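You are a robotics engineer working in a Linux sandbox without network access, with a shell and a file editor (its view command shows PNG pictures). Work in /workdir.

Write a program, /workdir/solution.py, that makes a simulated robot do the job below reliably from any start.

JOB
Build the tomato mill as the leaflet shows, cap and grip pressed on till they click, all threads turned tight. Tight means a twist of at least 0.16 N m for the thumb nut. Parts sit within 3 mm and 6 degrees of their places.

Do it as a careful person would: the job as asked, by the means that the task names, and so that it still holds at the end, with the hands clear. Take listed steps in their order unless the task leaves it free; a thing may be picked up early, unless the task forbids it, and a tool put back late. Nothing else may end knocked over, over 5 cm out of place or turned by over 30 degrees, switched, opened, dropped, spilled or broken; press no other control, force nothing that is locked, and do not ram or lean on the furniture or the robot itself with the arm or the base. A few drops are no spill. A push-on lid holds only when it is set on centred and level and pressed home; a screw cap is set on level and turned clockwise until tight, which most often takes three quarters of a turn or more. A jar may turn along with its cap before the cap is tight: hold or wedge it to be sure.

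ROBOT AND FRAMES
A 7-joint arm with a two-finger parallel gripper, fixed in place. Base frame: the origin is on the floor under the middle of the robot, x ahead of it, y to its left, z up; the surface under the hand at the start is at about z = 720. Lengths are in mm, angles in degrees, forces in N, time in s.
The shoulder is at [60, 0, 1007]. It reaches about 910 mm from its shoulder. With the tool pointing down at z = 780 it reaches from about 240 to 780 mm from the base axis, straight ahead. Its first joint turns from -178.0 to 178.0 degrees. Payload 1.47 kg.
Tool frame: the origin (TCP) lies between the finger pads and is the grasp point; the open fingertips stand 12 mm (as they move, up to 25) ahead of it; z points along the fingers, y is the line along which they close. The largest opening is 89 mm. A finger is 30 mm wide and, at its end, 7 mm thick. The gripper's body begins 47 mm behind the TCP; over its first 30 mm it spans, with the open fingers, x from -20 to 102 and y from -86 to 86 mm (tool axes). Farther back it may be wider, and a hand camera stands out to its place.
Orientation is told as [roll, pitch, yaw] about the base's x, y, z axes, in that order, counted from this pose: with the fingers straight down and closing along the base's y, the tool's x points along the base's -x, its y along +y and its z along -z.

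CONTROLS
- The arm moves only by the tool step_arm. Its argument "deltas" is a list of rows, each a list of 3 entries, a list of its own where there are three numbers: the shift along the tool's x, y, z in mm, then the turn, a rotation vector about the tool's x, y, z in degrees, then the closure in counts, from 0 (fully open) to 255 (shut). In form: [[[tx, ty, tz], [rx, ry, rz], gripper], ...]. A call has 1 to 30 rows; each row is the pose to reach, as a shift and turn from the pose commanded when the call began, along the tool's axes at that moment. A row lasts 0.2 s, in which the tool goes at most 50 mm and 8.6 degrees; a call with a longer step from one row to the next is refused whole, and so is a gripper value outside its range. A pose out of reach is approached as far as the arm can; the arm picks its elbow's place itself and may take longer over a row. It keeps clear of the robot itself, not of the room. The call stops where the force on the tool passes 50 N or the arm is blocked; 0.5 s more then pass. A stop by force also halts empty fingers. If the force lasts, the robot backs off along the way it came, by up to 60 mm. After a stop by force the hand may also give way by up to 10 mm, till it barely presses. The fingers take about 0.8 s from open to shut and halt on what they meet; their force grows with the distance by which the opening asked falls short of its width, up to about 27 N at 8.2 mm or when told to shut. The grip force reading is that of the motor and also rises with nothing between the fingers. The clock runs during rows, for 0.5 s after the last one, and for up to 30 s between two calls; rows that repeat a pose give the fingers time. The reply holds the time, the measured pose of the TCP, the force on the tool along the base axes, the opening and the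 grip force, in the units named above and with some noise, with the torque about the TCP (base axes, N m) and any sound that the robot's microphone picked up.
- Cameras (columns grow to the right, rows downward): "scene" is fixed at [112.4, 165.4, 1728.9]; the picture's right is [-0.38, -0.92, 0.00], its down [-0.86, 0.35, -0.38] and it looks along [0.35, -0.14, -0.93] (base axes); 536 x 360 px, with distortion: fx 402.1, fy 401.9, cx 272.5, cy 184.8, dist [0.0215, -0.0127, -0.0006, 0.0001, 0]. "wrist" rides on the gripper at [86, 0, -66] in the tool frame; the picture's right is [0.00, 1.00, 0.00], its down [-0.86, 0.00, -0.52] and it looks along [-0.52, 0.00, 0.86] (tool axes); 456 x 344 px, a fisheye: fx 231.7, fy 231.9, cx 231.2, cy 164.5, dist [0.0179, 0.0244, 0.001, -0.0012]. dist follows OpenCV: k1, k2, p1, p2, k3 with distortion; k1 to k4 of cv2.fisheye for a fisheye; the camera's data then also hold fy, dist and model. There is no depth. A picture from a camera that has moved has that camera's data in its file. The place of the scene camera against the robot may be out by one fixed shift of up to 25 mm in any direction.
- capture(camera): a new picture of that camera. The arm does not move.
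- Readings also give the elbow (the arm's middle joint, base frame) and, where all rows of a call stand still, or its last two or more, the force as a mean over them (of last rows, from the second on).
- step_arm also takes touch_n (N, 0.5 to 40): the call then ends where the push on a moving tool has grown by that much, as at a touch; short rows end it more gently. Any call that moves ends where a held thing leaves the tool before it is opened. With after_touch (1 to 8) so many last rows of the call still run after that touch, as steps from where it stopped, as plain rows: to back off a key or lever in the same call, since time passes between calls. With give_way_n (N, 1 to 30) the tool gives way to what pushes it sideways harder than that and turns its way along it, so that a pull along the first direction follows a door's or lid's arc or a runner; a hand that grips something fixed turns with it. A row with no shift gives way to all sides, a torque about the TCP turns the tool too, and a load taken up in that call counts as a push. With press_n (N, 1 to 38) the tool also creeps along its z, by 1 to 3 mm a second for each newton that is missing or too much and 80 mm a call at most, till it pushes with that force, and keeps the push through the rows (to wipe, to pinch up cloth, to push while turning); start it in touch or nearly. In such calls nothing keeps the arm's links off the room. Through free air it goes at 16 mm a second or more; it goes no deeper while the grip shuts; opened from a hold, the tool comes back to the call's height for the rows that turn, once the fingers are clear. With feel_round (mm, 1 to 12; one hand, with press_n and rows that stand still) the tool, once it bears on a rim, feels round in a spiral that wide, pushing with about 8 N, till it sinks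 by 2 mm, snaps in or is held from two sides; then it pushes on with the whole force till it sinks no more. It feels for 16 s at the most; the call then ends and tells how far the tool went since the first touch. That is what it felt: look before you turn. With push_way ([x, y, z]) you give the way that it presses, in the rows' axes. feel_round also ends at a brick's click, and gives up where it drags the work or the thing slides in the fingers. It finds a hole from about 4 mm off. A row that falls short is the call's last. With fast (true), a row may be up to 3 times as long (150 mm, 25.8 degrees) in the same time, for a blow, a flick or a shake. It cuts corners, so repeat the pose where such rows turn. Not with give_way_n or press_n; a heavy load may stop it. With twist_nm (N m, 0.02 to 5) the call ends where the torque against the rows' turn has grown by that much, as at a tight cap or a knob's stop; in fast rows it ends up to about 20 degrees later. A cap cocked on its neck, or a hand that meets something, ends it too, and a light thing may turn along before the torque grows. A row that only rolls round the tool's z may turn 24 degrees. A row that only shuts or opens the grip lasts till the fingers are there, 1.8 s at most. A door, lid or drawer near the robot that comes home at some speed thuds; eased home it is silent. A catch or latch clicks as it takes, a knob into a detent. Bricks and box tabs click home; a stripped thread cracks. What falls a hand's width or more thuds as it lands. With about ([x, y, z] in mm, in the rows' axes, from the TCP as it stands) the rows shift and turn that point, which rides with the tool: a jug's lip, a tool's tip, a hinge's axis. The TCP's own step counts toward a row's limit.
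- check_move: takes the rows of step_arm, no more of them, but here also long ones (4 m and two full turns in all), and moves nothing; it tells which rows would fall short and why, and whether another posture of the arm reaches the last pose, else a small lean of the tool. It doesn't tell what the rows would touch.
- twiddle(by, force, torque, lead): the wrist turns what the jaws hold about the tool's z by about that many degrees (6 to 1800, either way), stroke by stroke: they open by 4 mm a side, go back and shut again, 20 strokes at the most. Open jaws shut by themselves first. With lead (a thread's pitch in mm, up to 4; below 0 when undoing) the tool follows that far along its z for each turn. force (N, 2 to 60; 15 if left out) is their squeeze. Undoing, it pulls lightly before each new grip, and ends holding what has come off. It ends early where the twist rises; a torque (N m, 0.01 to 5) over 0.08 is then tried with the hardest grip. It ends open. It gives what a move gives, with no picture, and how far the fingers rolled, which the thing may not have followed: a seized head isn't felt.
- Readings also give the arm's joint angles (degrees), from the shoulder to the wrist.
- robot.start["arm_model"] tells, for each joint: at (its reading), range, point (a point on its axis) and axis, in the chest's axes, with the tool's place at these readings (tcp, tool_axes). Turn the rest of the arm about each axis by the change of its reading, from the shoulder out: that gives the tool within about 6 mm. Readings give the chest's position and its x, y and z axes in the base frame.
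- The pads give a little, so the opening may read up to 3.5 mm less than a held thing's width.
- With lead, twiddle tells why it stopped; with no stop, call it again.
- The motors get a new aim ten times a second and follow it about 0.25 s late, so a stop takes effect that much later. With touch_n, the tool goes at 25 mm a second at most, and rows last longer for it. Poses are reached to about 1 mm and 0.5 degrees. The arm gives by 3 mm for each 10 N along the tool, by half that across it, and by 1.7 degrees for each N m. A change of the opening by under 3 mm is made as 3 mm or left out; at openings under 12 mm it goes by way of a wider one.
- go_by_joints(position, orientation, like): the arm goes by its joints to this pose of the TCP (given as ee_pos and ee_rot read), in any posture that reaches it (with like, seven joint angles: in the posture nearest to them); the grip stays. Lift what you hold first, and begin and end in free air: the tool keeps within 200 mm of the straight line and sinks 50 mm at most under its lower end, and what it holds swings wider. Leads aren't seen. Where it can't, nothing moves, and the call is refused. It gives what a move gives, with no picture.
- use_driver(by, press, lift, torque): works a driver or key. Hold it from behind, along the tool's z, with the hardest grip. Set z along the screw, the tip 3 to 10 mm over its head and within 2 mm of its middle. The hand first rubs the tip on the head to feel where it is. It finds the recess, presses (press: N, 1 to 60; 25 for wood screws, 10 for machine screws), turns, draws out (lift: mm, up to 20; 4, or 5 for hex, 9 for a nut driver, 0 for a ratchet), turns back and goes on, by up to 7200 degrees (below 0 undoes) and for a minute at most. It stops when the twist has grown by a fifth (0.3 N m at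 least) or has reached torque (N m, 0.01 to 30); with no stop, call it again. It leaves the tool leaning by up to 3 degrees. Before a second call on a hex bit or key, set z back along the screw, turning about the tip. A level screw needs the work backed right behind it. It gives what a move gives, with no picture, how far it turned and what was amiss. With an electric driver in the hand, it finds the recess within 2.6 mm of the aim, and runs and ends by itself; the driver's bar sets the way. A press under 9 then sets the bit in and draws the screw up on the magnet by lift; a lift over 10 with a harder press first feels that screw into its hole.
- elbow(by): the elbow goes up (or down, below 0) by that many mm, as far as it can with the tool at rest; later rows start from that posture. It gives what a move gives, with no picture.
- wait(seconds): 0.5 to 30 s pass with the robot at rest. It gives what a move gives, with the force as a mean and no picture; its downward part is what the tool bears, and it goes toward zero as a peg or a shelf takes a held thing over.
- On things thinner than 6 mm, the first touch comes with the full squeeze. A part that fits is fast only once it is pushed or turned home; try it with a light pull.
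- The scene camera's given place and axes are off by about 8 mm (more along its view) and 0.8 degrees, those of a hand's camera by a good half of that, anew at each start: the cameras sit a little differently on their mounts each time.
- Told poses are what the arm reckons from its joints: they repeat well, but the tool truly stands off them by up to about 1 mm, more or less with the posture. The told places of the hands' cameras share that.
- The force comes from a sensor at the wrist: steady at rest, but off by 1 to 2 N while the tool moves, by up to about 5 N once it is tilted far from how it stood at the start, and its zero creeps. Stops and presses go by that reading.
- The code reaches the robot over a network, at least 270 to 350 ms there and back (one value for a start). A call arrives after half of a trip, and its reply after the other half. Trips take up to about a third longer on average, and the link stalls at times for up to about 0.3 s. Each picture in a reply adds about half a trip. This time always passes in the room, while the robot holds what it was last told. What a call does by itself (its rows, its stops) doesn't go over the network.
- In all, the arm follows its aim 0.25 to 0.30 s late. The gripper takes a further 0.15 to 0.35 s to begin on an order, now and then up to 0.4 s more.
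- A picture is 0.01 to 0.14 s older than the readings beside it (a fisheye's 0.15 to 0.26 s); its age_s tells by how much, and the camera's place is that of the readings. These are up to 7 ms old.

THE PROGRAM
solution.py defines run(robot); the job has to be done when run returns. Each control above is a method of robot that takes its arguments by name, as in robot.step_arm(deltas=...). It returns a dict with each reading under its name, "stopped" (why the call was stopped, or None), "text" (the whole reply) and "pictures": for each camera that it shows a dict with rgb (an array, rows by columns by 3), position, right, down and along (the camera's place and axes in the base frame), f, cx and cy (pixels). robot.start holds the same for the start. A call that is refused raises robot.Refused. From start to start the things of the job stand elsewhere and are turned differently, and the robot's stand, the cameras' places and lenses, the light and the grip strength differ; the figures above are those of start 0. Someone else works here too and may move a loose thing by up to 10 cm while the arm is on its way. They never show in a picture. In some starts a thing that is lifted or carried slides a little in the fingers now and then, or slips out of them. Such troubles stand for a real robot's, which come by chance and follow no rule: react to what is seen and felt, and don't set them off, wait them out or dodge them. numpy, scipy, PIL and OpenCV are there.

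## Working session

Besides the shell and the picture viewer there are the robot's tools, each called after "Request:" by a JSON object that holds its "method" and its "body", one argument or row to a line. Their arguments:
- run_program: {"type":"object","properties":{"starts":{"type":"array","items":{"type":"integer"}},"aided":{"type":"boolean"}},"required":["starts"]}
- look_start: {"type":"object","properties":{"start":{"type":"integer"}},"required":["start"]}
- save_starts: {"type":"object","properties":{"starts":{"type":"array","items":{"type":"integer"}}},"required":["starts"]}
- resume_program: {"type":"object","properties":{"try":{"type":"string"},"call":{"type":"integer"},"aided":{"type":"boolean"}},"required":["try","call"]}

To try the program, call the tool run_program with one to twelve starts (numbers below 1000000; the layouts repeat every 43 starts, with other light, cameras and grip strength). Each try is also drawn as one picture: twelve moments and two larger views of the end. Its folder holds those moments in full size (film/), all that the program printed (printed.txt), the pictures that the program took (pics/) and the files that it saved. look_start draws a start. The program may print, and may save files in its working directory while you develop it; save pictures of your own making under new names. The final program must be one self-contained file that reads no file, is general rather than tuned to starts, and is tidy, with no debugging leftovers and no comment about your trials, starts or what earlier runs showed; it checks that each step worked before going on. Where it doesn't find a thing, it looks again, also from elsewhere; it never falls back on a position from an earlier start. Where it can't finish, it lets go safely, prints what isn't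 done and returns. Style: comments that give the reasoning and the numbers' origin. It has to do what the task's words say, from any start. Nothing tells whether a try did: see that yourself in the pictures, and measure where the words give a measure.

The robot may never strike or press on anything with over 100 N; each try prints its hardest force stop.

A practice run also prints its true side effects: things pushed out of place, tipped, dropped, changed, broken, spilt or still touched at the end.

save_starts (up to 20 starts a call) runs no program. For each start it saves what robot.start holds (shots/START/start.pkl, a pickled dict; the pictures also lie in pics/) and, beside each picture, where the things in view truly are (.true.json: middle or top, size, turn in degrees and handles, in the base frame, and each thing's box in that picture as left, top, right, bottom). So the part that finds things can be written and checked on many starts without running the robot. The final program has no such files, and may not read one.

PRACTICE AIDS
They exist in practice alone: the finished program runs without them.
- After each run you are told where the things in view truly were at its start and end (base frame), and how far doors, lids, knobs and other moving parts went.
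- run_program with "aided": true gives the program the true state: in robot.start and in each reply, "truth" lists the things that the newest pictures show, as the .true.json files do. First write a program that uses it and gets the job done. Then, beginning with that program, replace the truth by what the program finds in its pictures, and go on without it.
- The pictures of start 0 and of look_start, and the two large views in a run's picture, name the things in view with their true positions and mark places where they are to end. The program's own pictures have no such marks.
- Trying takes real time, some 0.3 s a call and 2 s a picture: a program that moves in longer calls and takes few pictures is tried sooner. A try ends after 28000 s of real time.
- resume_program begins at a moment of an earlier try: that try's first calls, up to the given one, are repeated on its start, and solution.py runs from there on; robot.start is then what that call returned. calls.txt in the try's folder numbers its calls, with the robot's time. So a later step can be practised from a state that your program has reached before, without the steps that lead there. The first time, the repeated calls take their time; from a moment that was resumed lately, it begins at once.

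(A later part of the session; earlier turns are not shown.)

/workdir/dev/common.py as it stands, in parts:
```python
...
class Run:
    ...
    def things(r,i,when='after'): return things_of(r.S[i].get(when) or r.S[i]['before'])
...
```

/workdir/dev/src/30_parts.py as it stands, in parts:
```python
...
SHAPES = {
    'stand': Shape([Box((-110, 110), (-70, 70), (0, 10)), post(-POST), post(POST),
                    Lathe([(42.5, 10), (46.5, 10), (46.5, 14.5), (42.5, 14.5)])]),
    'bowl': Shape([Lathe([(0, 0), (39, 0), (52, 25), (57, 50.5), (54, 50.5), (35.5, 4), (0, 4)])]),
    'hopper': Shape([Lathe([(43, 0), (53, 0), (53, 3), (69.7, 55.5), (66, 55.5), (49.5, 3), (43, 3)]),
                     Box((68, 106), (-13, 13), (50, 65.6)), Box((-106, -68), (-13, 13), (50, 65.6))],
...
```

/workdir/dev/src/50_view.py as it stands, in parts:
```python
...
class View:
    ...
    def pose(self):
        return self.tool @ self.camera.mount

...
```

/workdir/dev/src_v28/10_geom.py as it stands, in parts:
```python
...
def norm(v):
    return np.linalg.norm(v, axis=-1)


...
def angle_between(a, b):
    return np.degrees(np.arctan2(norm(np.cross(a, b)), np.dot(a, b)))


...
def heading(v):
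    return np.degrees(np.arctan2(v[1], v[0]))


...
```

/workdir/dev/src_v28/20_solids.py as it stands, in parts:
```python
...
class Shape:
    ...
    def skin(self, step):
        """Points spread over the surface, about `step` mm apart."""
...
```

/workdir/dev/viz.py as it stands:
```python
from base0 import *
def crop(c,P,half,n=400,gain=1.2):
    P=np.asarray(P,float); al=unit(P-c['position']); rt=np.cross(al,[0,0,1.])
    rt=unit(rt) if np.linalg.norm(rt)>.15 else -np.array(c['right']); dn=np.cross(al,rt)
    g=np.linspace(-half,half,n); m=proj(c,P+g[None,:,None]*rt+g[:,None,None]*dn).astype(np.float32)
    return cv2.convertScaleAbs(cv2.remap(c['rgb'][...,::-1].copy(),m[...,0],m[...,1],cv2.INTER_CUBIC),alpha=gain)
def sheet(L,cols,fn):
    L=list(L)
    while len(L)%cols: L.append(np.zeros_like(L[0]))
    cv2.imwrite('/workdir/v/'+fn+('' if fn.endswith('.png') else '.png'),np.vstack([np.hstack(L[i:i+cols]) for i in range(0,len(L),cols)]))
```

Request:
{"method": "run_program", "body": {
  "starts": [27,16,4,20,21,23,24,25,26,28,29,30],
  "aided": true
}}

```text
start 27: the program ran to its end; ended at 316 s after 108 calls; force stops 0; side effects: tm paddle is still touched; picture: runs/030_start27/film.png
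truly, at the start (base frame, mm): mill stand middle [463.0, 58.0, 808.0], turned -91.0 degrees; catch bowl middle [548.0, 273.0, 755.0], turned -130.0 degrees; red hopper middle [377.0, 340.0, 762.0], turned -92.0 degrees; sieve disc middle [554.0, 414.0, 741.0], turned -92.0 degrees; mill paddle middle [397.0, -329.0, 792.0], turned 97.0 degrees; press weight middle [602.0, -100.0, 736.0], turned 7.0 degrees; orange sleeve middle [533.0, -285.0, 740.0], turned -39.0 degrees; orange sleeve middle [385.0, -93.0, 730.0], turned -60.0 degrees; bridge bar middle [297.0, -155.0, 735.0], turned -109.0 degrees; flanged bush middle [579.0, -253.0, 740.0], turned -1.0 degrees; mill crank middle [395.0, -224.0, 747.0], turned -90.0 degrees; thumb nut middle [577.0, -158.0, 737.0], turned 86.0 degrees; thumb nut middle [580.0, -350.0, 737.0], turned 180.0 degrees; red cap middle [475.0, -318.0, 738.0], turned 76.0 degrees; wooden grip middle [578.0, -212.0, 741.0], turned 108.0 degrees; mill parts board middle [455.0, -240.0, 733.0], turned -90.0 degrees
truly, at the end (base frame, mm): mill stand middle [463.0, 58.0, 808.0], turned -91.0 degrees; catch bowl middle [548.0, 273.0, 755.0], turned -130.0 degrees; red hopper middle [377.0, 340.0, 762.0], turned -92.0 degrees; sieve disc middle [554.0, 414.0, 741.0], turned -92.0 degrees; mill paddle middle [440.0, -302.0, 832.0], turned -157.0 degrees; press weight middle [602.0, -99.0, 736.0], turned 7.0 degrees; orange sleeve middle [533.0, -285.0, 740.0], turned -39.0 degrees; orange sleeve middle [385.0, -93.0, 730.0], turned -60.0 degrees; bridge bar middle [297.0, -155.0, 735.0], turned -109.0 degrees; flanged bush middle [579.0, -253.0, 740.0], turned -1.0 degrees; mill crank middle [391.0, -223.0, 747.0], turned -98.0 degrees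; thumb nut middle [577.0, -158.0, 737.0], turned 86.0 degrees; thumb nut middle [580.0, -350.0, 737.0], turned 180.0 degrees; red cap middle [475.0, -318.0, 738.0], turned 76.0 degrees; wooden grip middle [580.0, -210.0, 741.0], turned 34.0 degrees; mill parts board middle [455.0, -240.0, 733.0], turned -90.0 degrees

start 16: the program ran to its end; ended at 586 s after 192 calls; force stops 0; side effects: tm paddle is still touched; picture: runs/030_start16/film.png
truly, at the start (base frame, mm): mill stand middle [373.0, 374.0, 808.0], turned -110.0 degrees; catch bowl middle [316.0, 635.0, 755.0], turned -57.0 degrees; red hopper middle [132.0, 500.0, 762.0], turned -53.0 degrees; sieve disc middle [213.0, 716.0, 741.0], turned -44.0 degrees; mill paddle middle [658.0, 134.0, 792.0], turned -42.0 degrees; press weight middle [557.0, 221.0, 738.0], turned -137.0 degrees; orange sleeve middle [731.0, 254.0, 740.0], turned -75.0 degrees; orange sleeve middle [433.0, 238.0, 729.0], turned -133.0 degrees; bridge bar middle [505.0, 84.0, 735.0], turned -42.0 degrees; flanged bush middle [640.0, 286.0, 740.0], turned 175.0 degrees; mill crank middle [554.0, 124.0, 747.0], turned 128.0 degrees; thumb nut middle [555.0, 311.0, 737.0], turned -21.0 degrees; thumb nut middle [761.0, 203.0, 737.0], turned -132.0 degrees; red cap middle [422.0, 188.0, 738.0], turned -31.0 degrees; wooden grip middle [475.0, 248.0, 741.0], turned 167.0 degrees; mill parts board middle [595.0, 184.0, 733.0], turned -42.0 degrees
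truly, at the end (base frame, mm): mill stand middle [373.0, 374.0, 808.0], turned -110.0 degrees; catch bowl middle [316.0, 635.0, 755.0], turned -57.0 degrees; red hopper middle [132.0, 500.0, 762.0], turned -53.0 degrees; sieve disc middle [213.0, 716.0, 741.0], turned -44.0 degrees; mill paddle middle [685.0, 170.0, 832.0], turned -105.0 degrees; press weight middle [557.0, 221.0, 738.0], turned -137.0 degrees; orange sleeve middle [731.0, 253.0, 740.0], turned -75.0 degrees; orange sleeve middle [433.0, 238.0, 729.0], turned -133.0 degrees; bridge bar middle [505.0, 84.0, 735.0], turned -42.0 degrees; flanged bush middle [640.0, 286.0, 740.0], turned 175.0 degrees; mill crank middle [554.0, 124.0, 747.0], turned 128.0 degrees; thumb nut middle [555.0, 310.0, 737.0], turned -21.0 degrees; thumb nut middle [761.0, 203.0, 737.0], turned -132.0 degrees; red cap middle [422.0, 188.0, 738.0], turned -31.0 degrees; wooden grip middle [474.0, 245.0, 741.0], turned -112.0 degrees; mill parts board middle [595.0, 184.0, 733.0], turned -42.0 degrees

start 4: the program ran to its end; ended at 390 s after 121 calls; force stops 0; side effects: tm paddle is still touched; picture: runs/030_start4/film.png
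truly, at the start (base frame, mm): mill stand middle [439.0, 49.0, 808.0], turned 85.0 degrees; catch bowl middle [536.0, 261.0, 755.0], turned -91.0 degrees; red hopper middle [371.0, 328.0, 762.0], turned -91.0 degrees; sieve disc middle [547.0, 407.0, 741.0], turned -91.0 degrees; mill paddle middle [412.0, -335.0, 792.0], turned 155.0 degrees; press weight middle [522.0, -276.0, 738.0], turned 180.0 degrees; orange sleeve middle [513.0, -77.0, 729.0], turned 3.0 degrees; orange sleeve middle [345.0, -76.0, 729.0], turned 8.0 degrees; bridge bar middle [320.0, -240.0, 735.0], turned -90.0 degrees; flanged bush middle [506.0, -203.0, 740.0], turned -122.0 degrees; mill crank middle [395.0, -204.0, 747.0], turned 163.0 degrees; thumb nut middle [604.0, -174.0, 737.0], turned -62.0 degrees; thumb nut middle [536.0, -346.0, 737.0], turned 77.0 degrees; red cap middle [458.0, -248.0, 738.0], turned -77.0 degrees; wooden grip middle [440.0, -108.0, 741.0], turned -58.0 degrees; mill parts board middle [455.0, -240.0, 733.0], turned -90.0 degrees
truly, at the end (base frame, mm): mill stand middle [439.0, 49.0, 808.0], turned 85.0 degrees; catch bowl middle [536.0, 261.0, 755.0], turned -91.0 degrees; red hopper middle [371.0, 328.0, 762.0], turned -91.0 degrees; sieve disc middle [547.0, 407.0, 741.0], turned -91.0 degrees; mill paddle middle [377.0, -264.0, 837.0], turned 150.0 degrees; press weight middle [522.0, -276.0, 738.0], turned 180.0 degrees; orange sleeve middle [513.0, -77.0, 729.0], turned 3.0 degrees; orange sleeve middle [345.0, -76.0, 729.0], turned 8.0 degrees; bridge bar middle [317.0, -240.0, 735.0], turned -92.0 degrees; flanged bush middle [506.0, -203.0, 740.0], turned -122.0 degrees; mill crank middle [395.0, -204.0, 747.0], turned 163.0 degrees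; thumb nut middle [604.0, -174.0, 737.0], turned -62.0 degrees; thumb nut middle [536.0, -346.0, 737.0], turned 77.0 degrees; red cap middle [458.0, -248.0, 738.0], turned -77.0 degrees; wooden grip middle [440.0, -108.0, 741.0], turned -58.0 degrees; mill parts board middle [455.0, -240.0, 733.0], turned -90.0 degrees

start 20: the program ran to its end; ended at 492 s after 160 calls; force stops 0; side effects: tm paddle is still touched; picture: runs/030_start20/film.png
truly, at the start (base frame, mm): mill stand middle [330.0, 394.0, 808.0], turned -43.0 degrees; catch bowl middle [299.0, 668.0, 752.0], turned -29.0 degrees; red hopper middle [51.0, 478.0, 762.0], turned -70.0 degrees; sieve disc middle [180.0, 778.0, 739.0], turned 49.0 degrees; mill paddle middle [559.0, 64.0, 792.0], turned -72.0 degrees; press weight middle [489.0, 166.0, 738.0], turned -166.0 degrees; orange sleeve middle [556.0, 186.0, 740.0], turned 13.0 degrees; orange sleeve middle [445.0, 196.0, 740.0], turned -133.0 degrees; bridge bar middle [326.0, 168.0, 735.0], turned 116.0 degrees; flanged bush middle [631.0, 148.0, 740.0], turned 151.0 degrees; mill crank middle [439.0, 62.0, 747.0], turned 44.0 degrees; thumb nut middle [536.0, 355.0, 737.0], turned -135.0 degrees; thumb nut middle [670.0, 175.0, 737.0], turned 143.0 degrees; red cap middle [556.0, 294.0, 738.0], turned 48.0 degrees; wooden grip middle [594.0, 266.0, 741.0], turned 4.0 degrees; hopper board middle [117.0, 598.0, 725.0], turned -45.0 degrees
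truly, at the end (base frame, mm): mill stand middle [330.0, 394.0, 808.0], turned -43.0 degrees; catch bowl middle [308.0, 670.0, 751.0], turned -32.0 degrees; red hopper middle [44.0, 473.0, 762.0], turned -70.0 degrees; sieve disc middle [187.0, 785.0, 738.0], turned 51.0 degrees; mill paddle middle [185.0, 564.0, 837.0], turned -175.0 degrees; press weight middle [489.0, 166.0, 738.0], turned -166.0 degrees; orange sleeve middle [556.0, 186.0, 740.0], turned 13.0 degrees; orange sleeve middle [445.0, 196.0, 740.0], turned -133.0 degrees; bridge bar middle [326.0, 168.0, 735.0], turned 116.0 degrees; flanged bush middle [631.0, 148.0, 740.0], turned 151.0 degrees; mill crank middle [439.0, 62.0, 747.0], turned 44.0 degrees; thumb nut middle [536.0, 355.0, 737.0], turned -135.0 degrees; thumb nut middle [670.0, 175.0, 737.0], turned 143.0 degrees; red cap middle [556.0, 294.0, 738.0], turned 48.0 degrees; wooden grip middle [597.0, 262.0, 741.0], turned -56.0 degrees; hopper board middle [117.0, 598.0, 725.0], turned -45.0 degrees

start 21: the program ran to its end; ended at 510 s after 151 calls; force stops 0; side effects: none; picture: runs/030_start21/film.png
truly, at the start (base frame, mm): mill stand middle [476.0, -48.0, 808.0], turned -89.0 degrees; catch bowl middle [552.0, 148.0, 755.0], turned 14.0 degrees; red hopper middle [378.0, 226.0, 762.0], turned -85.0 degrees; sieve disc middle [545.0, 320.0, 741.0], turned -85.0 degrees; mill paddle middle [420.0, -452.0, 792.0], turned 56.0 degrees; press weight middle [513.0, -313.0, 738.0], turned 6.0 degrees; orange sleeve middle [559.0, -375.0, 740.0], turned 46.0 degrees; orange sleeve middle [567.0, -246.0, 740.0], turned 55.0 degrees; bridge bar middle [317.0, -362.0, 735.0], turned -93.0 degrees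; flanged bush middle [436.0, -333.0, 740.0], turned -116.0 degrees; mill crank middle [384.0, -220.0, 747.0], turned -69.0 degrees; thumb nut middle [483.0, -207.0, 737.0], turned -162.0 degrees; thumb nut middle [580.0, -450.0, 737.0], turned 180.0 degrees; red cap middle [525.0, -414.0, 738.0], turned -103.0 degrees; wooden grip middle [599.0, -306.0, 741.0], turned -170.0 degrees; mill parts board middle [455.0, -340.0, 733.0], turned -90.0 degrees
truly, at the end (base frame, mm): mill stand middle [476.0, -48.0, 808.0], turned -89.0 degrees; catch bowl middle [552.0, 148.0, 755.0], turned 14.0 degrees; red hopper middle [378.0, 226.0, 762.0], turned -85.0 degrees; sieve disc middle [545.0, 320.0, 741.0], turned -85.0 degrees; mill paddle middle [417.0, -230.0, 787.0], turned 105.0 degrees; press weight middle [513.0, -313.0, 738.0], turned 6.0 degrees; orange sleeve middle [559.0, -375.0, 740.0], turned 46.0 degrees; orange sleeve middle [567.0, -246.0, 740.0], turned 55.0 degrees; bridge bar middle [317.0, -362.0, 735.0], turned -93.0 degrees; flanged bush middle [436.0, -333.0, 740.0], turned -116.0 degrees; mill crank middle [384.0, -220.0, 747.0], turned -70.0 degrees; thumb nut middle [483.0, -207.0, 737.0], turned -162.0 degrees; thumb nut middle [580.0, -450.0, 737.0], turned 180.0 degrees; red cap middle [525.0, -414.0, 738.0], turned -103.0 degrees; wooden grip middle [599.0, -306.0, 741.0], turned -170.0 degrees

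start 23: the program ran to its end; ended at 191 s after 63 calls; force stops 0; side effects: tm hopper is still touched; picture: runs/030_start23/film.png
truly, at the start (base frame, mm): mill stand middle [485.0, 0.0, 808.0], turned -90.0 degrees; catch bowl middle [544.0, 199.0, 755.0], turned 101.0 degrees; red hopper middle [395.0, 294.0, 762.0], turned -90.0 degrees; sieve disc middle [571.0, 372.0, 741.0], turned -90.0 degrees; mill paddle middle [382.0, -396.0, 792.0], turned 34.0 degrees; press weight middle [572.0, -225.0, 738.0], turned 163.0 degrees; orange sleeve middle [415.0, -150.0, 730.0], turned 168.0 degrees; orange sleeve middle [517.0, -280.0, 740.0], turned 178.0 degrees; bridge bar middle [296.0, -294.0, 735.0], turned -91.0 degrees; flanged bush middle [508.0, -354.0, 740.0], turned -67.0 degrees; mill crank middle [386.0, -260.0, 747.0], turned -39.0 degrees; thumb nut middle [484.0, -152.0, 731.0], turned -93.0 degrees; thumb nut middle [566.0, -369.0, 737.0], turned 22.0 degrees; red cap middle [380.0, -189.0, 738.0], turned -54.0 degrees; wooden grip middle [429.0, -198.0, 741.0], turned 140.0 degrees; mill parts board middle [431.0, -297.0, 733.0], turned -91.0 degrees
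truly, at the end (base frame, mm): mill stand middle [485.0, 0.0, 808.0], turned -90.0 degrees; catch bowl middle [544.0, 199.0, 755.0], turned 101.0 degrees; red hopper middle [380.0, 339.0, 836.0], turned -174.0 degrees; sieve disc middle [571.0, 372.0, 741.0], turned -90.0 degrees; mill paddle middle [382.0, -396.0, 792.0], turned 34.0 degrees; press weight middle [572.0, -225.0, 738.0], turned 163.0 degrees; orange sleeve middle [415.0, -150.0, 730.0], turned 168.0 degrees; orange sleeve middle [517.0, -280.0, 740.0], turned 178.0 degrees; bridge bar middle [296.0, -294.0, 735.0], turned -91.0 degrees; flanged bush middle [508.0, -354.0, 740.0], turned -67.0 degrees; mill crank middle [386.0, -260.0, 747.0], turned -39.0 degrees; thumb nut middle [484.0, -152.0, 731.0], turned -93.0 degrees; thumb nut middle [566.0, -369.0, 737.0], turned 22.0 degrees; red cap middle [380.0, -189.0, 738.0], turned -54.0 degrees; wooden grip middle [429.0, -198.0, 741.0], turned 140.0 degrees; hopper board middle [470.0, 293.0, 725.0], turned -90.0 degrees

start 24: the program ran to its end; ended at 125 s after 32 calls; force stops 0; side effects: none; picture: runs/030_start24/film.png
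truly, at the start (base frame, mm): mill stand middle [337.0, 450.0, 808.0], turned -43.0 degrees; catch bowl middle [287.0, 735.0, 752.0], turned 10.0 degrees; red hopper middle [52.0, 530.0, 762.0], turned -24.0 degrees; sieve disc middle [96.0, 749.0, 741.0], turned 47.0 degrees; mill paddle middle [617.0, 190.0, 793.0], turned -21.0 degrees; press weight middle [383.0, 266.0, 738.0], turned -105.0 degrees; orange sleeve middle [658.0, 336.0, 740.0], turned -52.0 degrees; orange sleeve middle [573.0, 405.0, 740.0], turned -59.0 degrees; bridge bar middle [459.0, 125.0, 735.0], turned 157.0 degrees; flanged bush middle [485.0, 383.0, 740.0], turned 47.0 degrees; mill crank middle [501.0, 260.0, 747.0], turned 177.0 degrees; thumb nut middle [511.0, 449.0, 730.0], turned -174.0 degrees; thumb nut middle [693.0, 269.0, 737.0], turned -135.0 degrees; red cap middle [467.0, 338.0, 738.0], turned 114.0 degrees; wooden grip middle [573.0, 301.0, 741.0], turned 99.0 degrees; mill parts board middle [527.0, 258.0, 733.0], turned -45.0 degrees
truly, at the end (base frame, mm): mill stand middle [337.0, 450.0, 808.0], turned -43.0 degrees; catch bowl middle [287.0, 735.0, 752.0], turned 10.0 degrees; red hopper middle [52.0, 530.0, 762.0], turned -24.0 degrees; sieve disc middle [96.0, 749.0, 741.0], turned 47.0 degrees; mill paddle middle [617.0, 190.0, 793.0], turned -21.0 degrees; press weight middle [383.0, 266.0, 738.0], turned -105.0 degrees; orange sleeve middle [658.0, 336.0, 740.0], turned -52.0 degrees; orange sleeve middle [573.0, 405.0, 740.0], turned -59.0 degrees; bridge bar middle [459.0, 125.0, 735.0], turned 157.0 degrees; flanged bush middle [485.0, 383.0, 740.0], turned 47.0 degrees; mill crank middle [501.0, 260.0, 747.0], turned 177.0 degrees; thumb nut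 middle [511.0, 449.0, 730.0], turned -174.0 degrees; thumb nut middle [693.0, 269.0, 737.0], turned -135.0 degrees; red cap middle [467.0, 338.0, 738.0], turned 114.0 degrees; wooden grip middle [573.0, 301.0, 741.0], turned 99.0 degrees; hopper board middle [116.0, 654.0, 725.0], turned -45.0 degrees

start 25: the program ran to its end; ended at 314 s after 109 calls; force stops 0; side effects: tm bridge is still touched; picture: runs/030_start25/film.png
truly, at the start (base frame, mm): mill stand middle [383.0, 447.0, 808.0], turned -49.0 degrees; catch bowl middle [262.0, 601.0, 755.0], turned -142.0 degrees; red hopper middle [76.0, 500.0, 762.0], turned 116.0 degrees; sieve disc middle [163.0, 751.0, 741.0], turned -45.0 degrees; mill paddle middle [622.0, 170.0, 792.0], turned -45.0 degrees; press weight middle [523.0, 255.0, 738.0], turned 86.0 degrees; orange sleeve middle [724.0, 255.0, 740.0], turned -40.0 degrees; orange sleeve middle [600.0, 296.0, 740.0], turned -107.0 degrees; bridge bar middle [467.0, 127.0, 735.0], turned -45.0 degrees; flanged bush middle [532.0, 144.0, 740.0], turned -142.0 degrees; mill crank middle [651.0, 252.0, 747.0], turned 138.0 degrees; thumb nut middle [571.0, 390.0, 737.0], turned -135.0 degrees; thumb nut middle [621.0, 345.0, 737.0], turned -146.0 degrees; red cap middle [565.0, 105.0, 738.0], turned 5.0 degrees; wooden grip middle [510.0, 179.0, 741.0], turned -66.0 degrees; hopper board middle [148.0, 624.0, 725.0], turned -45.0 degrees
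truly, at the end (base frame, mm): mill stand middle [383.0, 447.0, 808.0], turned -49.0 degrees; catch bowl middle [262.0, 601.0, 755.0], turned -142.0 degrees; red hopper middle [41.0, 590.0, 762.0], turned 60.0 degrees; sieve disc middle [163.0, 751.0, 741.0], turned -45.0 degrees; mill paddle middle [622.0, 170.0, 792.0], turned -45.0 degrees; press weight middle [523.0, 255.0, 738.0], turned 86.0 degrees; orange sleeve middle [724.0, 255.0, 740.0], turned -40.0 degrees; orange sleeve middle [600.0, 296.0, 740.0], turned -107.0 degrees; bridge bar middle [143.0, 488.0, 1039.0], turned 0.0 degrees; flanged bush middle [532.0, 144.0, 740.0], turned -142.0 degrees; mill crank middle [651.0, 252.0, 747.0], turned 138.0 degrees; thumb nut middle [571.0, 390.0, 737.0], turned -135.0 degrees; thumb nut middle [621.0, 345.0, 737.0], turned -146.0 degrees; red cap middle [565.0, 105.0, 738.0], turned 5.0 degrees; wooden grip middle [508.0, 178.0, 741.0], turned -156.0 degrees; hopper board middle [148.0, 624.0, 725.0], turned -45.0 degrees

start 26: the program ran to its end; ended at 169 s after 62 calls; force stops 0; side effects: tm bowl is still touched; picture: runs/030_start26/film.png
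truly, at the start (base frame, mm): mill stand middle [542.0, 342.0, 808.0], turned -42.0 degrees; catch bowl middle [435.0, 533.0, 755.0], turned -42.0 degrees; red hopper middle [264.0, 438.0, 762.0], turned 42.0 degrees; sieve disc middle [333.0, 638.0, 741.0], turned -42.0 degrees; mill paddle middle [772.0, 5.0, 792.0], turned 151.0 degrees; press weight middle [885.0, 126.0, 738.0], turned 175.0 degrees; orange sleeve middle [688.0, 235.0, 740.0], turned -82.0 degrees; orange sleeve middle [776.0, 247.0, 740.0], turned -44.0 degrees; bridge bar middle [638.0, 19.0, 735.0], turned -44.0 degrees; flanged bush middle [690.0, 59.0, 740.0], turned 11.0 degrees; mill crank middle [742.0, 157.0, 747.0], turned 64.0 degrees; thumb nut middle [722.0, 275.0, 737.0], turned -52.0 degrees; thumb nut middle [578.0, 148.0, 737.0], turned 110.0 degrees; red cap middle [707.0, 191.0, 738.0], turned 118.0 degrees; wooden grip middle [545.0, 136.0, 736.0], turned 92.0 degrees; hopper board middle [326.0, 510.0, 725.0], turned -42.0 degrees
truly, at the end (base frame, mm): mill stand middle [542.0, 342.0, 808.0], turned -42.0 degrees; catch bowl middle [447.0, 526.0, 800.0], turned 10.0 degrees; red hopper middle [264.0, 438.0, 762.0], turned 42.0 degrees; sieve disc middle [333.0, 638.0, 741.0], turned -42.0 degrees; mill paddle middle [772.0, 5.0, 792.0], turned 151.0 degrees; press weight middle [885.0, 126.0, 738.0], turned 175.0 degrees; orange sleeve middle [688.0, 235.0, 740.0], turned -82.0 degrees; orange sleeve middle [776.0, 247.0, 740.0], turned -44.0 degrees; bridge bar middle [638.0, 19.0, 735.0], turned -44.0 degrees; flanged bush middle [690.0, 59.0, 740.0], turned 11.0 degrees; mill crank middle [742.0, 157.0, 747.0], turned 64.0 degrees; thumb nut middle [722.0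, 275.0, 737.0], turned -52.0 degrees; thumb nut middle [578.0, 148.0, 737.0], turned 110.0 degrees; red cap middle [707.0, 191.0, 738.0], turned 118.0 degrees; wooden grip middle [545.0, 136.0, 736.0], turned 92.0 degrees; hopper board middle [326.0, 510.0, 725.0], turned -42.0 degrees

start 28: the program ran to its end; ended at 170 s after 62 calls; force stops 0; side effects: tm bowl is still touched; picture: runs/030_start28/film.png
truly, at the start (base frame, mm): mill stand middle [399.0, 482.0, 808.0], turned -176.0 degrees; catch bowl middle [298.0, 685.0, 755.0], turned -45.0 degrees; red hopper middle [134.0, 615.0, 762.0], turned -45.0 degrees; sieve disc middle [201.0, 796.0, 741.0], turned -45.0 degrees; mill paddle middle [666.0, 175.0, 792.0], turned -48.0 degrees; press weight middle [621.0, 277.0, 738.0], turned -48.0 degrees; orange sleeve middle [599.0, 346.0, 740.0], turned 132.0 degrees; orange sleeve middle [661.0, 349.0, 740.0], turned -43.0 degrees; bridge bar middle [567.0, 81.0, 735.0], turned -61.0 degrees; flanged bush middle [704.0, 251.0, 740.0], turned 157.0 degrees; mill crank middle [553.0, 203.0, 747.0], turned -48.0 degrees; thumb nut middle [595.0, 417.0, 730.0], turned -133.0 degrees; thumb nut middle [486.0, 194.0, 737.0], turned -143.0 degrees; red cap middle [457.0, 271.0, 738.0], turned -38.0 degrees; wooden grip middle [747.0, 289.0, 741.0], turned -85.0 degrees; hopper board middle [187.0, 668.0, 725.0], turned -45.0 degrees
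truly, at the end (base frame, mm): mill stand middle [399.0, 482.0, 808.0], turned -176.0 degrees; catch bowl middle [323.0, 637.0, 800.0], turned 82.0 degrees; red hopper middle [134.0, 615.0, 762.0], turned -45.0 degrees; sieve disc middle [201.0, 796.0, 741.0], turned -45.0 degrees; mill paddle middle [666.0, 175.0, 792.0], turned -48.0 degrees; press weight middle [621.0, 277.0, 738.0], turned -48.0 degrees; orange sleeve middle [599.0, 346.0, 740.0], turned 132.0 degrees; orange sleeve middle [661.0, 349.0, 740.0], turned -43.0 degrees; bridge bar middle [567.0, 81.0, 735.0], turned -61.0 degrees; flanged bush middle [704.0, 251.0, 740.0], turned 157.0 degrees; mill crank middle [553.0, 203.0, 747.0], turned -48.0 degrees; thumb nut middle [595.0, 417.0, 730.0], turned -133.0 degrees; thumb nut middle [486.0, 194.0, 737.0], turned -143.0 degrees; red cap middle [457.0, 271.0, 738.0], turned -38.0 degrees; wooden grip middle [747.0, 289.0, 741.0], turned -85.0 degrees; hopper board middle [187.0, 668.0, 725.0], turned -45.0 degrees

start 29: the program ran to its end; ended at 413 s after 139 calls; force stops 0; side effects: tm crank is still touched; picture: runs/030_start29/film.png
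truly, at the start (base frame, mm): mill stand middle [452.0, 17.0, 808.0], turned -178.0 degrees; catch bowl middle [559.0, 189.0, 755.0], turned -138.0 degrees; red hopper middle [325.0, 266.0, 762.0], turned 91.0 degrees; sieve disc middle [538.0, 342.0, 741.0], turned -97.0 degrees; mill paddle middle [456.0, -396.0, 792.0], turned -61.0 degrees; press weight middle [294.0, -373.0, 738.0], turned 69.0 degrees; orange sleeve middle [598.0, -316.0, 740.0], turned 23.0 degrees; orange sleeve middle [462.0, -168.0, 740.0], turned 145.0 degrees; bridge bar middle [312.0, -198.0, 735.0], turned 105.0 degrees; flanged bush middle [558.0, -395.0, 740.0], turned -50.0 degrees; mill crank middle [396.0, -269.0, 747.0], turned -92.0 degrees; thumb nut middle [464.0, -212.0, 737.0], turned -180.0 degrees; thumb nut middle [583.0, -203.0, 737.0], turned -20.0 degrees; red cap middle [520.0, -168.0, 738.0], turned 50.0 degrees; wooden grip middle [516.0, -228.0, 741.0], turned 141.0 degrees; mill parts board middle [456.0, -287.0, 733.0], turned -92.0 degrees
truly, at the end (base frame, mm): mill stand middle [452.0, 17.0, 808.0], turned -178.0 degrees; catch bowl middle [559.0, 189.0, 755.0], turned -138.0 degrees; red hopper middle [325.0, 266.0, 762.0], turned 91.0 degrees; sieve disc middle [538.0, 342.0, 741.0], turned -97.0 degrees; mill paddle middle [456.0, -396.0, 792.0], turned -61.0 degrees; press weight middle [294.0, -373.0, 738.0], turned 69.0 degrees; orange sleeve middle [598.0, -316.0, 740.0], turned 23.0 degrees; bridge bar middle [312.0, -198.0, 735.0], turned 105.0 degrees; flanged bush middle [558.0, -395.0, 740.0], turned -50.0 degrees; mill crank middle [426.0, -285.0, 792.0], turned -123.0 degrees; thumb nut middle [464.0, -212.0, 737.0], turned -180.0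 degrees; thumb nut middle [583.0, -203.0, 737.0], turned -20.0 degrees; red cap middle [520.0, -168.0, 738.0], turned 50.0 degrees; wooden grip middle [514.0, -230.0, 741.0], turned -133.0 degrees; mill parts board middle [456.0, -287.0, 733.0], turned -92.0 degrees; mill leaflet middle [790.0, -192.0, 853.0], turned -89.0 degrees

start 30: the program ran to its end; ended at 396 s after 148 calls; force stops 0; side effects: tm nut1 is still touched; picture: runs/030_start30/film.png
truly, at the start (base frame, mm): mill stand middle [205.0, 444.0, 808.0], turned -109.0 degrees; catch bowl middle [156.0, 685.0, 755.0], turned -45.0 degrees; red hopper middle [-7.0, 615.0, 762.0], turned -45.0 degrees; sieve disc middle [41.0, 774.0, 741.0], turned -41.0 degrees; mill paddle middle [560.0, 207.0, 792.0], turned 157.0 degrees; press weight middle [504.0, 312.0, 738.0], turned -73.0 degrees; orange sleeve middle [514.0, 381.0, 740.0], turned 9.0 degrees; orange sleeve middle [363.0, 289.0, 740.0], turned 26.0 degrees; bridge bar middle [350.0, 228.0, 735.0], turned 137.0 degrees; flanged bush middle [409.0, 301.0, 740.0], turned 116.0 degrees; mill crank middle [440.0, 251.0, 747.0], turned 15.0 degrees; thumb nut middle [455.0, 461.0, 732.0], turned -98.0 degrees; thumb nut middle [622.0, 269.0, 737.0], turned -135.0 degrees; red cap middle [446.0, 141.0, 738.0], turned 128.0 degrees; wooden grip middle [381.0, 344.0, 741.0], turned -58.0 degrees; mill parts board middle [456.0, 258.0, 733.0], turned -45.0 degrees
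truly, at the end (base frame, mm): mill stand middle [205.0, 444.0, 808.0], turned -109.0 degrees; catch bowl middle [156.0, 685.0, 755.0], turned -45.0 degrees; red hopper middle [-7.0, 615.0, 762.0], turned -45.0 degrees; sieve disc middle [45.0, 774.0, 741.0], turned 155.0 degrees; mill paddle middle [560.0, 207.0, 792.0], turned 157.0 degrees; press weight middle [504.0, 312.0, 738.0], turned -73.0 degrees; orange sleeve middle [514.0, 381.0, 740.0], turned 9.0 degrees; orange sleeve middle [363.0, 289.0, 740.0], turned 26.0 degrees; bridge bar middle [350.0, 228.0, 735.0], turned 137.0 degrees; flanged bush middle [409.0, 301.0, 740.0], turned 116.0 degrees; mill crank middle [440.0, 251.0, 747.0], turned 15.0 degrees; thumb nut middle [473.0, 401.0, 737.0], turned -73.0 degrees; thumb nut middle [454.0, 364.0, 783.0], turned -5.0 degrees; red cap middle [446.0, 141.0, 738.0], turned 128.0 degrees; wooden grip middle [379.0, 343.0, 741.0], turned -150.0 degrees; mill parts board middle [456.0, 258.0, 733.0], turned -45.0 degrees
```

```bash
cd /workdir/runs; for d in 030_*; do echo "## $d"; grep '^===\|^TROUBLE\|^locate\|^set_down\|^Traceback\|Error\|^plan lean' $d/log.txt | sed 's/ cost.*goal//' | cut -c1-140; done
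```

```text
## 030_start16
locate paddle [657.3 134.5 792.5] tilt 0.0 yaw -42.2 err [-0.7 0.5 0.5] true tilt 0 yaw -42 sc [0.76 0.81] (9.5s)
plan lean -45 [728.7 152.2 799.4] tilt 100 (33.6s)
=== DROPPED paddle 100 20 37
locate paddle [742.1 96.7 777.8] tilt 32.1 yaw 129.2 err [-0.9 0.7 -0.2] true tilt 32 yaw 129 sc [0.63 0.71] (11.1s)
plan lean 0 [372.7 374.5 794.5] tilt 0 (0.2s)
=== GOT paddle 63
set_down tilt 0 (1.9s)
locate paddle [647.8 204.5 792.6] tilt 0.0 yaw -160.6 err [-0.2 0.5 0.6] true tilt 0 yaw -160 sc [0.85 0.80] (17.6s)
plan lean 0 [665.5 215.0 861.6] tilt 20 (0.9s)
=== DROPPED paddle 20 120 85
locate paddle [674.9 199.1 791.7] tilt 5.9 yaw -83.3 err [1.9 25.1 5.7] true tilt 37 yaw -134 sc [0.28 0.33] (13.5s)
plan lean 0 [372.7 374.5 794.5] tilt 0 (0.1s)
TROUBLE the fingers did not close on the paddle
locate paddle [674.1 195.2 793.2] tilt 10.4 yaw -104.2 err [1.1 21.2 7.2] true tilt 37 yaw -134 sc [0.34 0.37] (15.1s)
plan lean 0 [372.7 374.5 794.5] tilt 0 (0.1s)
TROUBLE the fingers did not close on the paddle
locate paddle [675.0 188.6 797.6] tilt 15.6 yaw 0.8 err [2.0 14.6 11.6] true tilt 37 yaw -134 sc [0.32 0.42] (14.4s)
plan lean 0 [372.7 374.5 794.5] tilt 0 (0.2s)
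TROUBLE the fingers did not close on the paddle
locate paddle [669.1 183.1 792.1] tilt 13.3 yaw 67.0 err [-11.9 14.1 5.1] true tilt 36 yaw -121 sc [0.38 0.26] (28.9s)
plan lean 0 [372.7 374.5 794.5] tilt 0 (0.1s)
TROUBLE the fingers did not close on the paddle
locate paddle [679.4 175.3 789.0] tilt 27.8 yaw -99.0 err [-3.6 9.3 2.0] true tilt 35 yaw -105 sc [0.57 0.53] (11.3s)
plan lean -15 [372.7 374.5 794.5] tilt 0 (5.8s)
=== GOT paddle 192
## 030_start20
locate paddle [559.3 63.8 793.5] tilt 0.0 yaw -72.4 err [0.3 -0.2 1.5] true tilt 0 yaw -72 sc [0.76 0.70] (10.9s)
plan lean 0 [116.4 665.4 897.7] tilt 30 (0.5s)
=== DROPPED paddle 30 150 34
locate paddle [156.3 664.4 790.7] tilt 19.6 yaw -62.7 err [-12.7 6.4 4.7] true tilt 37 yaw -65 sc [0.46 0.31] (27.7s)
plan lean 0 [329.8 394.0 794.5] tilt 0 (0.1s)
TROUBLE the fingers met something on their way to the paddle
locate paddle [170.1 656.5 787.6] tilt 36.3 yaw -59.8 err [0.1 1.5 1.6] true tilt 37 yaw -67 sc [0.58 0.71] (9.3s)
plan lean 0 [329.8 394.0 794.5] tilt 0 (0.1s)
=== GOT paddle 78
set_down tilt 0 (1.7s)
locate paddle [116.3 634.6 793.7] tilt 0.0 yaw -100.1 err [0.3 0.6 1.7] true tilt 0 yaw -100 sc [0.76 0.72] (9.0s)
plan lean -45 [169.5 664.9 796.7] tilt 100 (22.1s)
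=== DROPPED paddle 100 20 108
locate paddle [113.2 569.5 752.8] tilt 109.5 yaw -156.3 err [0.2 0.5 -0.2] true tilt 109 yaw -82 sc [0.34 0.57] (8.1s)
plan lean -60 [187.1 563.6 730.0] tilt 0 (8.2s)
TROUBLE the paddle has turned in the hand
set_down tilt 0 (1.3s)
locate paddle [184.6 564.0 793.5] tilt 0.0 yaw -174.7 err [-0.4 -0.0 1.5] true tilt 0 yaw -175 sc [0.76 0.70] (6.9s)
plan lean 0 [329.8 394.0 794.5] tilt 0 (0.1s)
=== GOT paddle 159
## 030_start21
locate paddle [420.9 -452.9 793.3] tilt 0.0 yaw 56.5 err [0.9 -0.9 1.3] true tilt 0 yaw 56 sc [0.78 0.75] (7.6s)
plan lean 0 [404.3 -411.5 776.0] tilt 5 (0.8s)
=== DROPPED paddle 5 45 33
locate paddle [405.4 -413.1 792.8] tilt 0.0 yaw 120.2 err [1.4 -1.1 0.8] true tilt 0 yaw 120 sc [0.82 0.76] (14.3s)
plan lean 0 [477.5 -47.5 794.5] tilt 0 (0.2s)
=== GOT paddle 58
set_down tilt 0 (1.7s)
locate paddle [456.8 -266.2 793.1] tilt 0.0 yaw 139.7 err [0.8 -0.2 1.1] true tilt 0 yaw 140 sc [0.77 0.84] (23.3s)
plan lean 0 [456.8 -222.1 851.7] tilt 45 (1.0s)
=== DROPPED paddle 45 100 80
locate paddle [447.7 -236.3 799.9] tilt 7.8 yaw 171.6 err [30.7 -6.3 12.9] true tilt 36 yaw 105 NOT THERE (20.9s)
locate paddle [560.3 41.5 748.7] tilt 118.4 yaw 118.2 err [143.3 271.5 -38.3] true tilt 36 yaw 105 NOT THERE (17.7s)
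locate paddle [399.8 -208.0 769.4] tilt 96.8 yaw 27.4 err [-17.2 22.0 -17.6] true tilt 36 yaw 105 NOT THERE (34.2s)
TROUBLE the paddle is not to be found
=== FAILED paddle 150
## 030_start23
locate hopper [394.8 293.7 763.3] tilt 0.0 yaw 89.4 err [-0.2 -0.3 1.3] true tilt 0 yaw -90 sc [0.72 0.75] (3.8s)
plan lean 60 [370.0 291.1 838.1] tilt 120 (77.9s)
=== DROPPED hopper 120 20 38
locate hopper [379.1 340.3 789.9] tilt 73.3 yaw -178.8 err [0.1 0.3 0.9] true tilt 73 yaw -173 sc [0.54 0.51] (5.1s)
plan lean 0 [484.7 -0.1 787.4] tilt 0 (0.1s)
=== GOT hopper 63
## 030_start24
locate hopper [52.1 529.9 762.3] tilt 0.0 yaw 155.7 err [0.1 -0.1 0.3] true tilt 0 yaw -24 sc [0.82 0.75] (3.5s)
plan lean 60 [108.5 549.6 848.1] tilt 120 (78.7s)
TROUBLE the arm fell short
## 030_start25
locate hopper [75.5 500.3 762.3] tilt 0.0 yaw 115.6 err [-0.5 0.3 0.3] true tilt 0 yaw 116 sc [0.78 0.82] (3.3s)
plan lean 0 [40.8 622.1 799.0] tilt 80 (0.1s)
=== DROPPED hopper 80 10 35
locate hopper [14.0 836.1 780.4] tilt 64.3 yaw 121.1 err [-26.0 242.1 -9.6] true tilt 73 yaw -180 NOT THERE (15.8s)
locate hopper [39.7 593.9 790.0] tilt 73.5 yaw 0.8 err [-0.3 -0.1 -0.0] true tilt 73 yaw -180 sc [0.70 0.72] (5.2s)
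plan lean 0 [383.3 446.8 787.4] tilt 0 (0.1s)
=== GOT hopper 84
set_down tilt 0 (3.2s)
locate bar [466.7 127.4 735.1] tilt 0.0 yaw 134.9 err [-0.3 0.4 0.1] true tilt 0 yaw -45 sc [0.83 0.70] (12.7s)
plan lean 0 [146.5 515.9 740.5] tilt 30 (0.8s)
TROUBLE no clear way
## 030_start26
locate bowl [435.5 533.9 756.2] tilt 0.0 yaw 0.2 err [0.5 0.9 1.2] true tilt 0 yaw -42 sc [0.54 0.55] (4.6s)
plan lean 60 [453.0 516.6 824.6] tilt 120 (12.9s)
=== DROPPED bowl 120 20 37
locate bowl [445.7 526.9 756.2] tilt 0.0 yaw 2.1 err [0.7 0.9 1.2] true tilt 0 yaw 12 sc [0.54 0.52] (4.8s)
plan lean 0 [542.5 341.5 732.5] tilt 0 (0.8s)
=== GOT bowl 62
## 030_start27
locate paddle [396.3 -329.7 792.9] tilt 0.0 yaw 96.5 err [-0.7 -0.7 0.9] true tilt 0 yaw 97 sc [0.71 0.71] (12.6s)
plan lean 0 [470.2 -160.4 771.9] tilt 10 (0.8s)
=== DROPPED paddle 10 40 33
locate paddle [472.1 -162.5 793.4] tilt 0.0 yaw 151.0 err [0.1 -0.5 1.4] true tilt 0 yaw 151 sc [0.70 0.80] (11.2s)
plan lean 0 [463.4 57.3 794.5] tilt 0 (0.2s)
=== GOT paddle 57
set_down tilt 0 (1.7s)
locate paddle [479.3 -241.2 792.8] tilt 0.0 yaw 158.7 err [-0.7 -1.2 0.8] true tilt 0 yaw 159 sc [0.76 0.69] (23.2s)
plan lean 0 [432.6 -267.8 821.8] tilt 60 (0.9s)
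=== DROPPED paddle 60 60 81
locate paddle [439.7 -301.9 787.4] tilt 35.4 yaw -151.5 err [-0.3 0.1 0.4] true tilt 36 yaw -157 sc [0.77 0.68] (18.0s)
plan lean 0 [463.4 57.3 794.5] tilt 0 (0.2s)
=== GOT paddle 108
## 030_start28
locate bowl [298.0 685.7 756.5] tilt 0.0 yaw 0.1 err [-0.0 0.7 1.5] true tilt 0 yaw -45 sc [0.46 0.55] (2.0s)
plan lean 60 [315.2 669.9 834.6] tilt 120 (18.4s)
=== DROPPED bowl 120 30 37
locate bowl [321.5 637.9 756.6] tilt 0.0 yaw 0.7 err [0.5 0.9 1.6] true tilt 0 yaw 82 sc [0.57 0.56] (3.2s)
plan lean 0 [398.8 482.9 732.5] tilt 0 (0.9s)
=== GOT bowl 62
## 030_start29
locate crank [396.6 -268.8 747.4] tilt 0.0 yaw -92.1 err [0.6 0.2 0.4] true tilt 0 yaw -92 sc [0.74 0.62] (5.6s)
plan lean -45 [426.3 -289.5 811.6] tilt 110 (3.2s)
=== DROPPED crank 110 10 35
locate crank [372.3 -323.1 748.1] tilt 0.0 yaw 31.0 err [0.3 -1.1 1.1] true tilt 0 yaw 31 sc [0.69 0.49] (9.4s)
plan lean 0 [452.0 16.5 896.5] tilt 0 (0.2s)
=== GOT crank 61
set_down tilt 0 (1.3s)
locate crank [431.1 -287.1 747.9] tilt 0.0 yaw -40.5 err [0.1 -0.1 0.9] true tilt 0 yaw -40 sc [0.57 0.56] (9.4s)
plan lean 60 [425.5 -286.7 841.6] tilt 110 (12.8s)
=== DROPPED crank 110 40 88
locate crank [418.0 -287.5 738.7] tilt 96.4 yaw -157.7 err [1.0 0.5 -0.3] true tilt 90 yaw -161 sc [0.60 0.39] (10.1s)
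plan lean 90 [439.6 -258.0 734.2] tilt 25 (0.8s)
set_down tilt 25 (2.2s)
locate crank [426.6 -285.3 748.1] tilt 0.0 yaw -122.6 err [0.6 -0.3 1.1] true tilt 0 yaw -123 sc [0.52 0.59] (12.3s)
plan lean 0 [452.0 16.5 896.5] tilt 0 (0.2s)
=== GOT crank 139
## 030_start30
locate sieve [41.7 774.3 742.9] tilt 0.0 yaw -0.1 err [0.7 0.3 1.9] true tilt 0 yaw -41 sc [0.72 0.62] (1.9s)
plan lean 45 [36.0 781.7 818.3] tilt 100 (7.9s)
=== DROPPED sieve 100 40 36
locate sieve [-8.8 802.7 741.1] tilt 0.0 yaw 6.2 err [-0.8 0.7 0.1] true tilt 0 yaw 141 sc [0.56 0.67] (2.5s)
plan lean -30 [204.6 444.8 791.0] tilt 0 (14.4s)
=== GOT sieve 62
set_down tilt 0 (1.0s)
locate nut [623.7 270.0 739.4] tilt 0.0 yaw -154.8 err [1.7 1.0 2.4] true tilt 0 yaw -135 sc [0.54 0.52] (12.4s)
plan lean 60 [449.9 368.0 751.4] tilt 100 (1.2s)
=== DROPPED nut 100 5 90
locate nut [455.6 461.1 730.8] tilt 42.9 yaw 144.0 err [0.6 0.1 -1.2] true tilt 44 yaw -98 sc [0.63 0.61] (6.0s)
plan lean -15 [456.3 364.3 730.0] tilt 0 (1.5s)
set_down tilt 0 (1.1s)
locate nut [450.0 359.3 744.0] tilt 90.4 yaw -27.6 err [0.0 0.3 0.0] true tilt 90 yaw -118 sc [0.75 0.59] (22.2s)
plan lean 60 [456.3 364.3 730.0] tilt 0 (0.8s)
TROUBLE the nut has turned in the hand
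set_down tilt 0 (0.7s)
locate nut [455.0 364.5 738.2] tilt 0.0 yaw -100.7 err [1.0 0.5 1.2] true tilt 0 yaw -5 sc [0.66 0.62] (11.6s)
plan lean 0 [174.8 357.8 883.0] tilt 0 (1.5s)
=== GOT nut 148
## 030_start4
locate paddle [411.6 -334.8 792.3] tilt 0.0 yaw 155.2 err [-0.4 0.2 0.3] true tilt 0 yaw 155 sc [0.73 0.81] (11.0s)
plan lean 0 [359.2 -343.2 821.8] tilt 60 (0.8s)
=== DROPPED paddle 60 60 33
locate paddle [354.6 177.2 754.6] tilt 121.9 yaw 78.2 err [-30.4 571.2 -23.4] true tilt 50 yaw -152 NOT THERE (29.1s)
locate paddle [384.9 -393.6 778.3] tilt 49.6 yaw -140.4 err [-0.1 0.4 0.3] true tilt 50 yaw -152 sc [0.58 0.74] (7.6s)
plan lean -15 [438.4 49.1 794.5] tilt 0 (13.4s)
=== GOT paddle 74
set_down tilt 0 (2.2s)
locate paddle [380.0 -266.5 792.9] tilt 0.0 yaw 119.3 err [0.0 -0.5 0.9] true tilt 0 yaw 120 sc [0.83 0.73] (11.5s)
plan lean 0 [376.1 -263.6 776.0] tilt 5 (0.8s)
=== DROPPED paddle 5 45 96
locate paddle [376.8 -263.6 793.3] tilt 0.0 yaw 150.2 err [-0.2 0.4 1.3] true tilt 0 yaw 150 sc [0.68 0.80] (12.4s)
plan lean 0 [438.4 49.1 794.5] tilt 0 (0.1s)
=== GOT paddle 121
```

```bash
cd /workdir/dev; cat > t2.py <<'EOF'
from common import *
for name in ('030_start16','030_start20','030_start27','030_start4','030_start21'):
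    r=Run(name); last=None
    for i,s in enumerate(r.S):
        for t in r.things(i):
            if t.kind=='paddle' and t.pose.tilt>20 and (last is None or norm(t.pose.p-last)>0.5):
                last=t.pose.p; up=t.pose.R[2]; T=[x for x in s['truth'] or [] if x['name']=='mill paddle']
                print(name,i,s['n'],'tilt %.0f up-azimuth %.0f'%(t.pose.tilt,heading(up)),'p',t.pose.p.round(),'err',(t.middle-T[0]['centre']).round() if T else None,T and T[0]['tilt'])
from scipy.spatial import ConvexHull
sh=SHAPES['paddle']; P=sh.skin(3); H=ConvexHull(P)
for com in ([0,0,30.],[0,0,38]):
  E=H.equations; h=-(E[:,:3]@com+E[:,3]); out=[]
  for e,hh,s in zip(E,h,H.simplices):
    foot=com+e[:3]*hh; w=np.linalg.lstsq(np.vstack([P[s].T,np.ones(3)]),np.r_[foot,1],rcond=None)[0]
    if (w>-1e-6).all(): out.append((round(angle_between(-e[:3],Z)),round(heading(-e[:3])),round(hh,1)))
  print(sorted(out))
EOF
OMP_NUM_THREADS=1 python t2.py
```

```text
030_start16 15 50 tilt 31 up-azimuth -95 p [769. 117. 726.] err [-1.  3.  1.] 32
030_start16 17 55 tilt 32 up-azimuth -90 p [768. 117. 725.] err [-1.  1. -0.] 32
030_start16 41 158 tilt 113 up-azimuth -68 p [672. 224. 790.] err [ 46.  42. -21.] 36
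030_start16 48 185 tilt 28 up-azimuth -113 p [655. 191. 734.] err [-4.  9.  2.] 35
030_start16 49 188 tilt 28 up-azimuth -113 p [655. 190. 734.] err [-3.  8.  3.] 35
030_start20 22 70 tilt 36 up-azimuth -137 p [135. 667. 737.] err [0. 2. 2.] 37
030_start20 23 74 tilt 36 up-azimuth -137 p [135. 667. 738.] err [0. 1. 2.] 37
030_start20 32 121 tilt 108 up-azimuth 112 p [170. 555. 775.] err [-1.  1.  3.] 109
030_start20 34 127 tilt 110 up-azimuth 142 p [170. 555. 774.] err [ 0.  1. -0.] 109
030_start27 27 94 tilt 34 up-azimuth -127 p [ 445. -266.  737.] err [-0.  2.  1.] 36
030_start27 30 104 tilt 35 up-azimuth -126 p [ 444. -266.  737.] err [-0. -0.  1.] 36
030_start4 15 46 tilt 122 up-azimuth 88 p [303. 190. 788.] err [-30. 571. -23.] 50
030_start4 22 62 tilt 49 up-azimuth -124 p [ 382. -347.  739.] err [0. 0. 2.] 50
030_start4 24 66 tilt 50 up-azimuth -126 p [ 382. -346.  738.] err [-0.  0.  0.] 50
030_start21 34 109 tilt 118 up-azimuth -41 p [572.  95. 778.] err [143. 271. -38.] 36
030_start21 41 128 tilt 109 up-azimuth -32 p [ 447. -237.  777.] err [ 76. -44. -31.] 36
030_start21 43 135 tilt 97 up-azimuth -69 p [ 446. -249.  777.] err [-17.  22. -18.] 36
[(0, -135, np.float64(30.0)), (21, 7, np.float64(31.9)), (22, 2, np.float64(31.9)), (23, -8, np.float64(31.9)), (24, -23, np.float64(31.8)), (25, -25, np.float64(31.8)), (26, -38, np.float64(31.7)), (28, -53, np.float64(31.6)), (30, -68, np.float64(31.5)), (35, -115, np.float64(30.9)), (36, -128, np.float64(30.7)), (37, -137, np.float64(30.6)), (80, -86, np.float64(45.3)), (109, 119, np.float64(34.0)), (109, 124, np.float64(33.9)), (109, 131, np.float64(33.8)), (109, 134, np.float64(33.8)), (109, 142, np.float64(33.5)), (109, 143, np.float64(33.5)), (110, 47, np.float64(35.4)), (110, 50, np.float64(35.3)), (110, 57, np.float64(35.3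)), (110, 65, np.float64(35.1)), (110, 77, np.float64(34.7)), (110, 82, np.float64(34.7)), (110, 85, np.float64(34.7)), (110, 88, np.float64(34.6)), (110, 93, np.float64(34.6)), (110, 109, np.float64(34.1)), (111, -26, np.float64(36.9)), (111, -20, np.float64(36.9)), (111, -13, np.float64(36.7)), (111, 10, np.float64(36.2)), (111, 15, np.float64(36.2)), (111, 35, np.float64(35.7)), (112, -78, np.float64(38.3)), (112, -66, np.float64(37.9)), (112, -63, np.float64(37.9)), (112, -59, np.float64(37.8)), (112, -53, np.float64(37.7)), (112, -37, np.float64(37.2)), (113, -141, np.float64(39.7)), (113, -137, np.float64(39.6)), (113, -131, np.float64(39.6)), (113, -125, np.float64(39.5)), (113, -117, np.float64(39.3)), (113, -105, np.float64(38.7)), (113, -98, np.float64(38.6)), (113, -96, np.float64(38.6)), (114, -174, np.float64(40.5)), (114, -173, np.float64(40.5)), (114, -166, np.float64(40.5)), (114, -159, np.float64(40.3)), (114, -154, np.float64(40.3)), (180, 0, np.float64(94.6)), (180, 0, np.float64(94.6))]
[(0, -135, np.float64(38.0)), (16, 40, np.float64(39.5)), (19, 22, np.float64(39.5)), (23, -8, np.float64(39.3)), (35, -115, np.float64(37.5)), (37, -137, np.float64(37.0)), (77, -160, np.float64(45.8)), (109, 119, np.float64(31.3)), (109, 124, np.float64(31.3)), (109, 131, np.float64(31.2)), (109, 134, np.float64(31.1)), (109, 142, np.float64(30.9)), (109, 143, np.float64(30.9)), (110, 47, np.float64(32.6)), (110, 50, np.float64(32.6)), (110, 57, np.float64(32.5)), (110, 65, np.float64(32.4)), (110, 77, np.float64(32.0)), (110, 82, np.float64(32.0)), (110, 85, np.float64(31.9)), (110, 88, np.float64(31.9)), (110, 93, np.float64(31.9)), (110, 109, np.float64(31.4)), (111, -26, np.float64(34.0)), (111, -20, np.float64(34.0)), (111, -13, np.float64(33.8)), (111, 10, np.float64(33.3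)), (111, 15, np.float64(33.3)), (111, 35, np.float64(32.9)), (112, -78, np.float64(35.3)), (112, -66, np.float64(34.9)), (112, -63, np.float64(34.9)), (112, -59, np.float64(34.8)), (112, -53, np.float64(34.7)), (112, -37, np.float64(34.2)), (113, -141, np.float64(36.5)), (113, -137, np.float64(36.5)), (113, -131, np.float64(36.4)), (113, -125, np.float64(36.3)), (113, -117, np.float64(36.2)), (113, -105, np.float64(35.7)), (113, -98, np.float64(35.6)), (113, -96, np.float64(35.6)), (114, -174, np.float64(37.3)), (114, -173, np.float64(37.3)), (114, -166, np.float64(37.3)), (114, -159, np.float64(37.1)), (114, -154, np.float64(37.1)), (180, 0, np.float64(86.6)), (180, 0, np.float64(86.6))]
```

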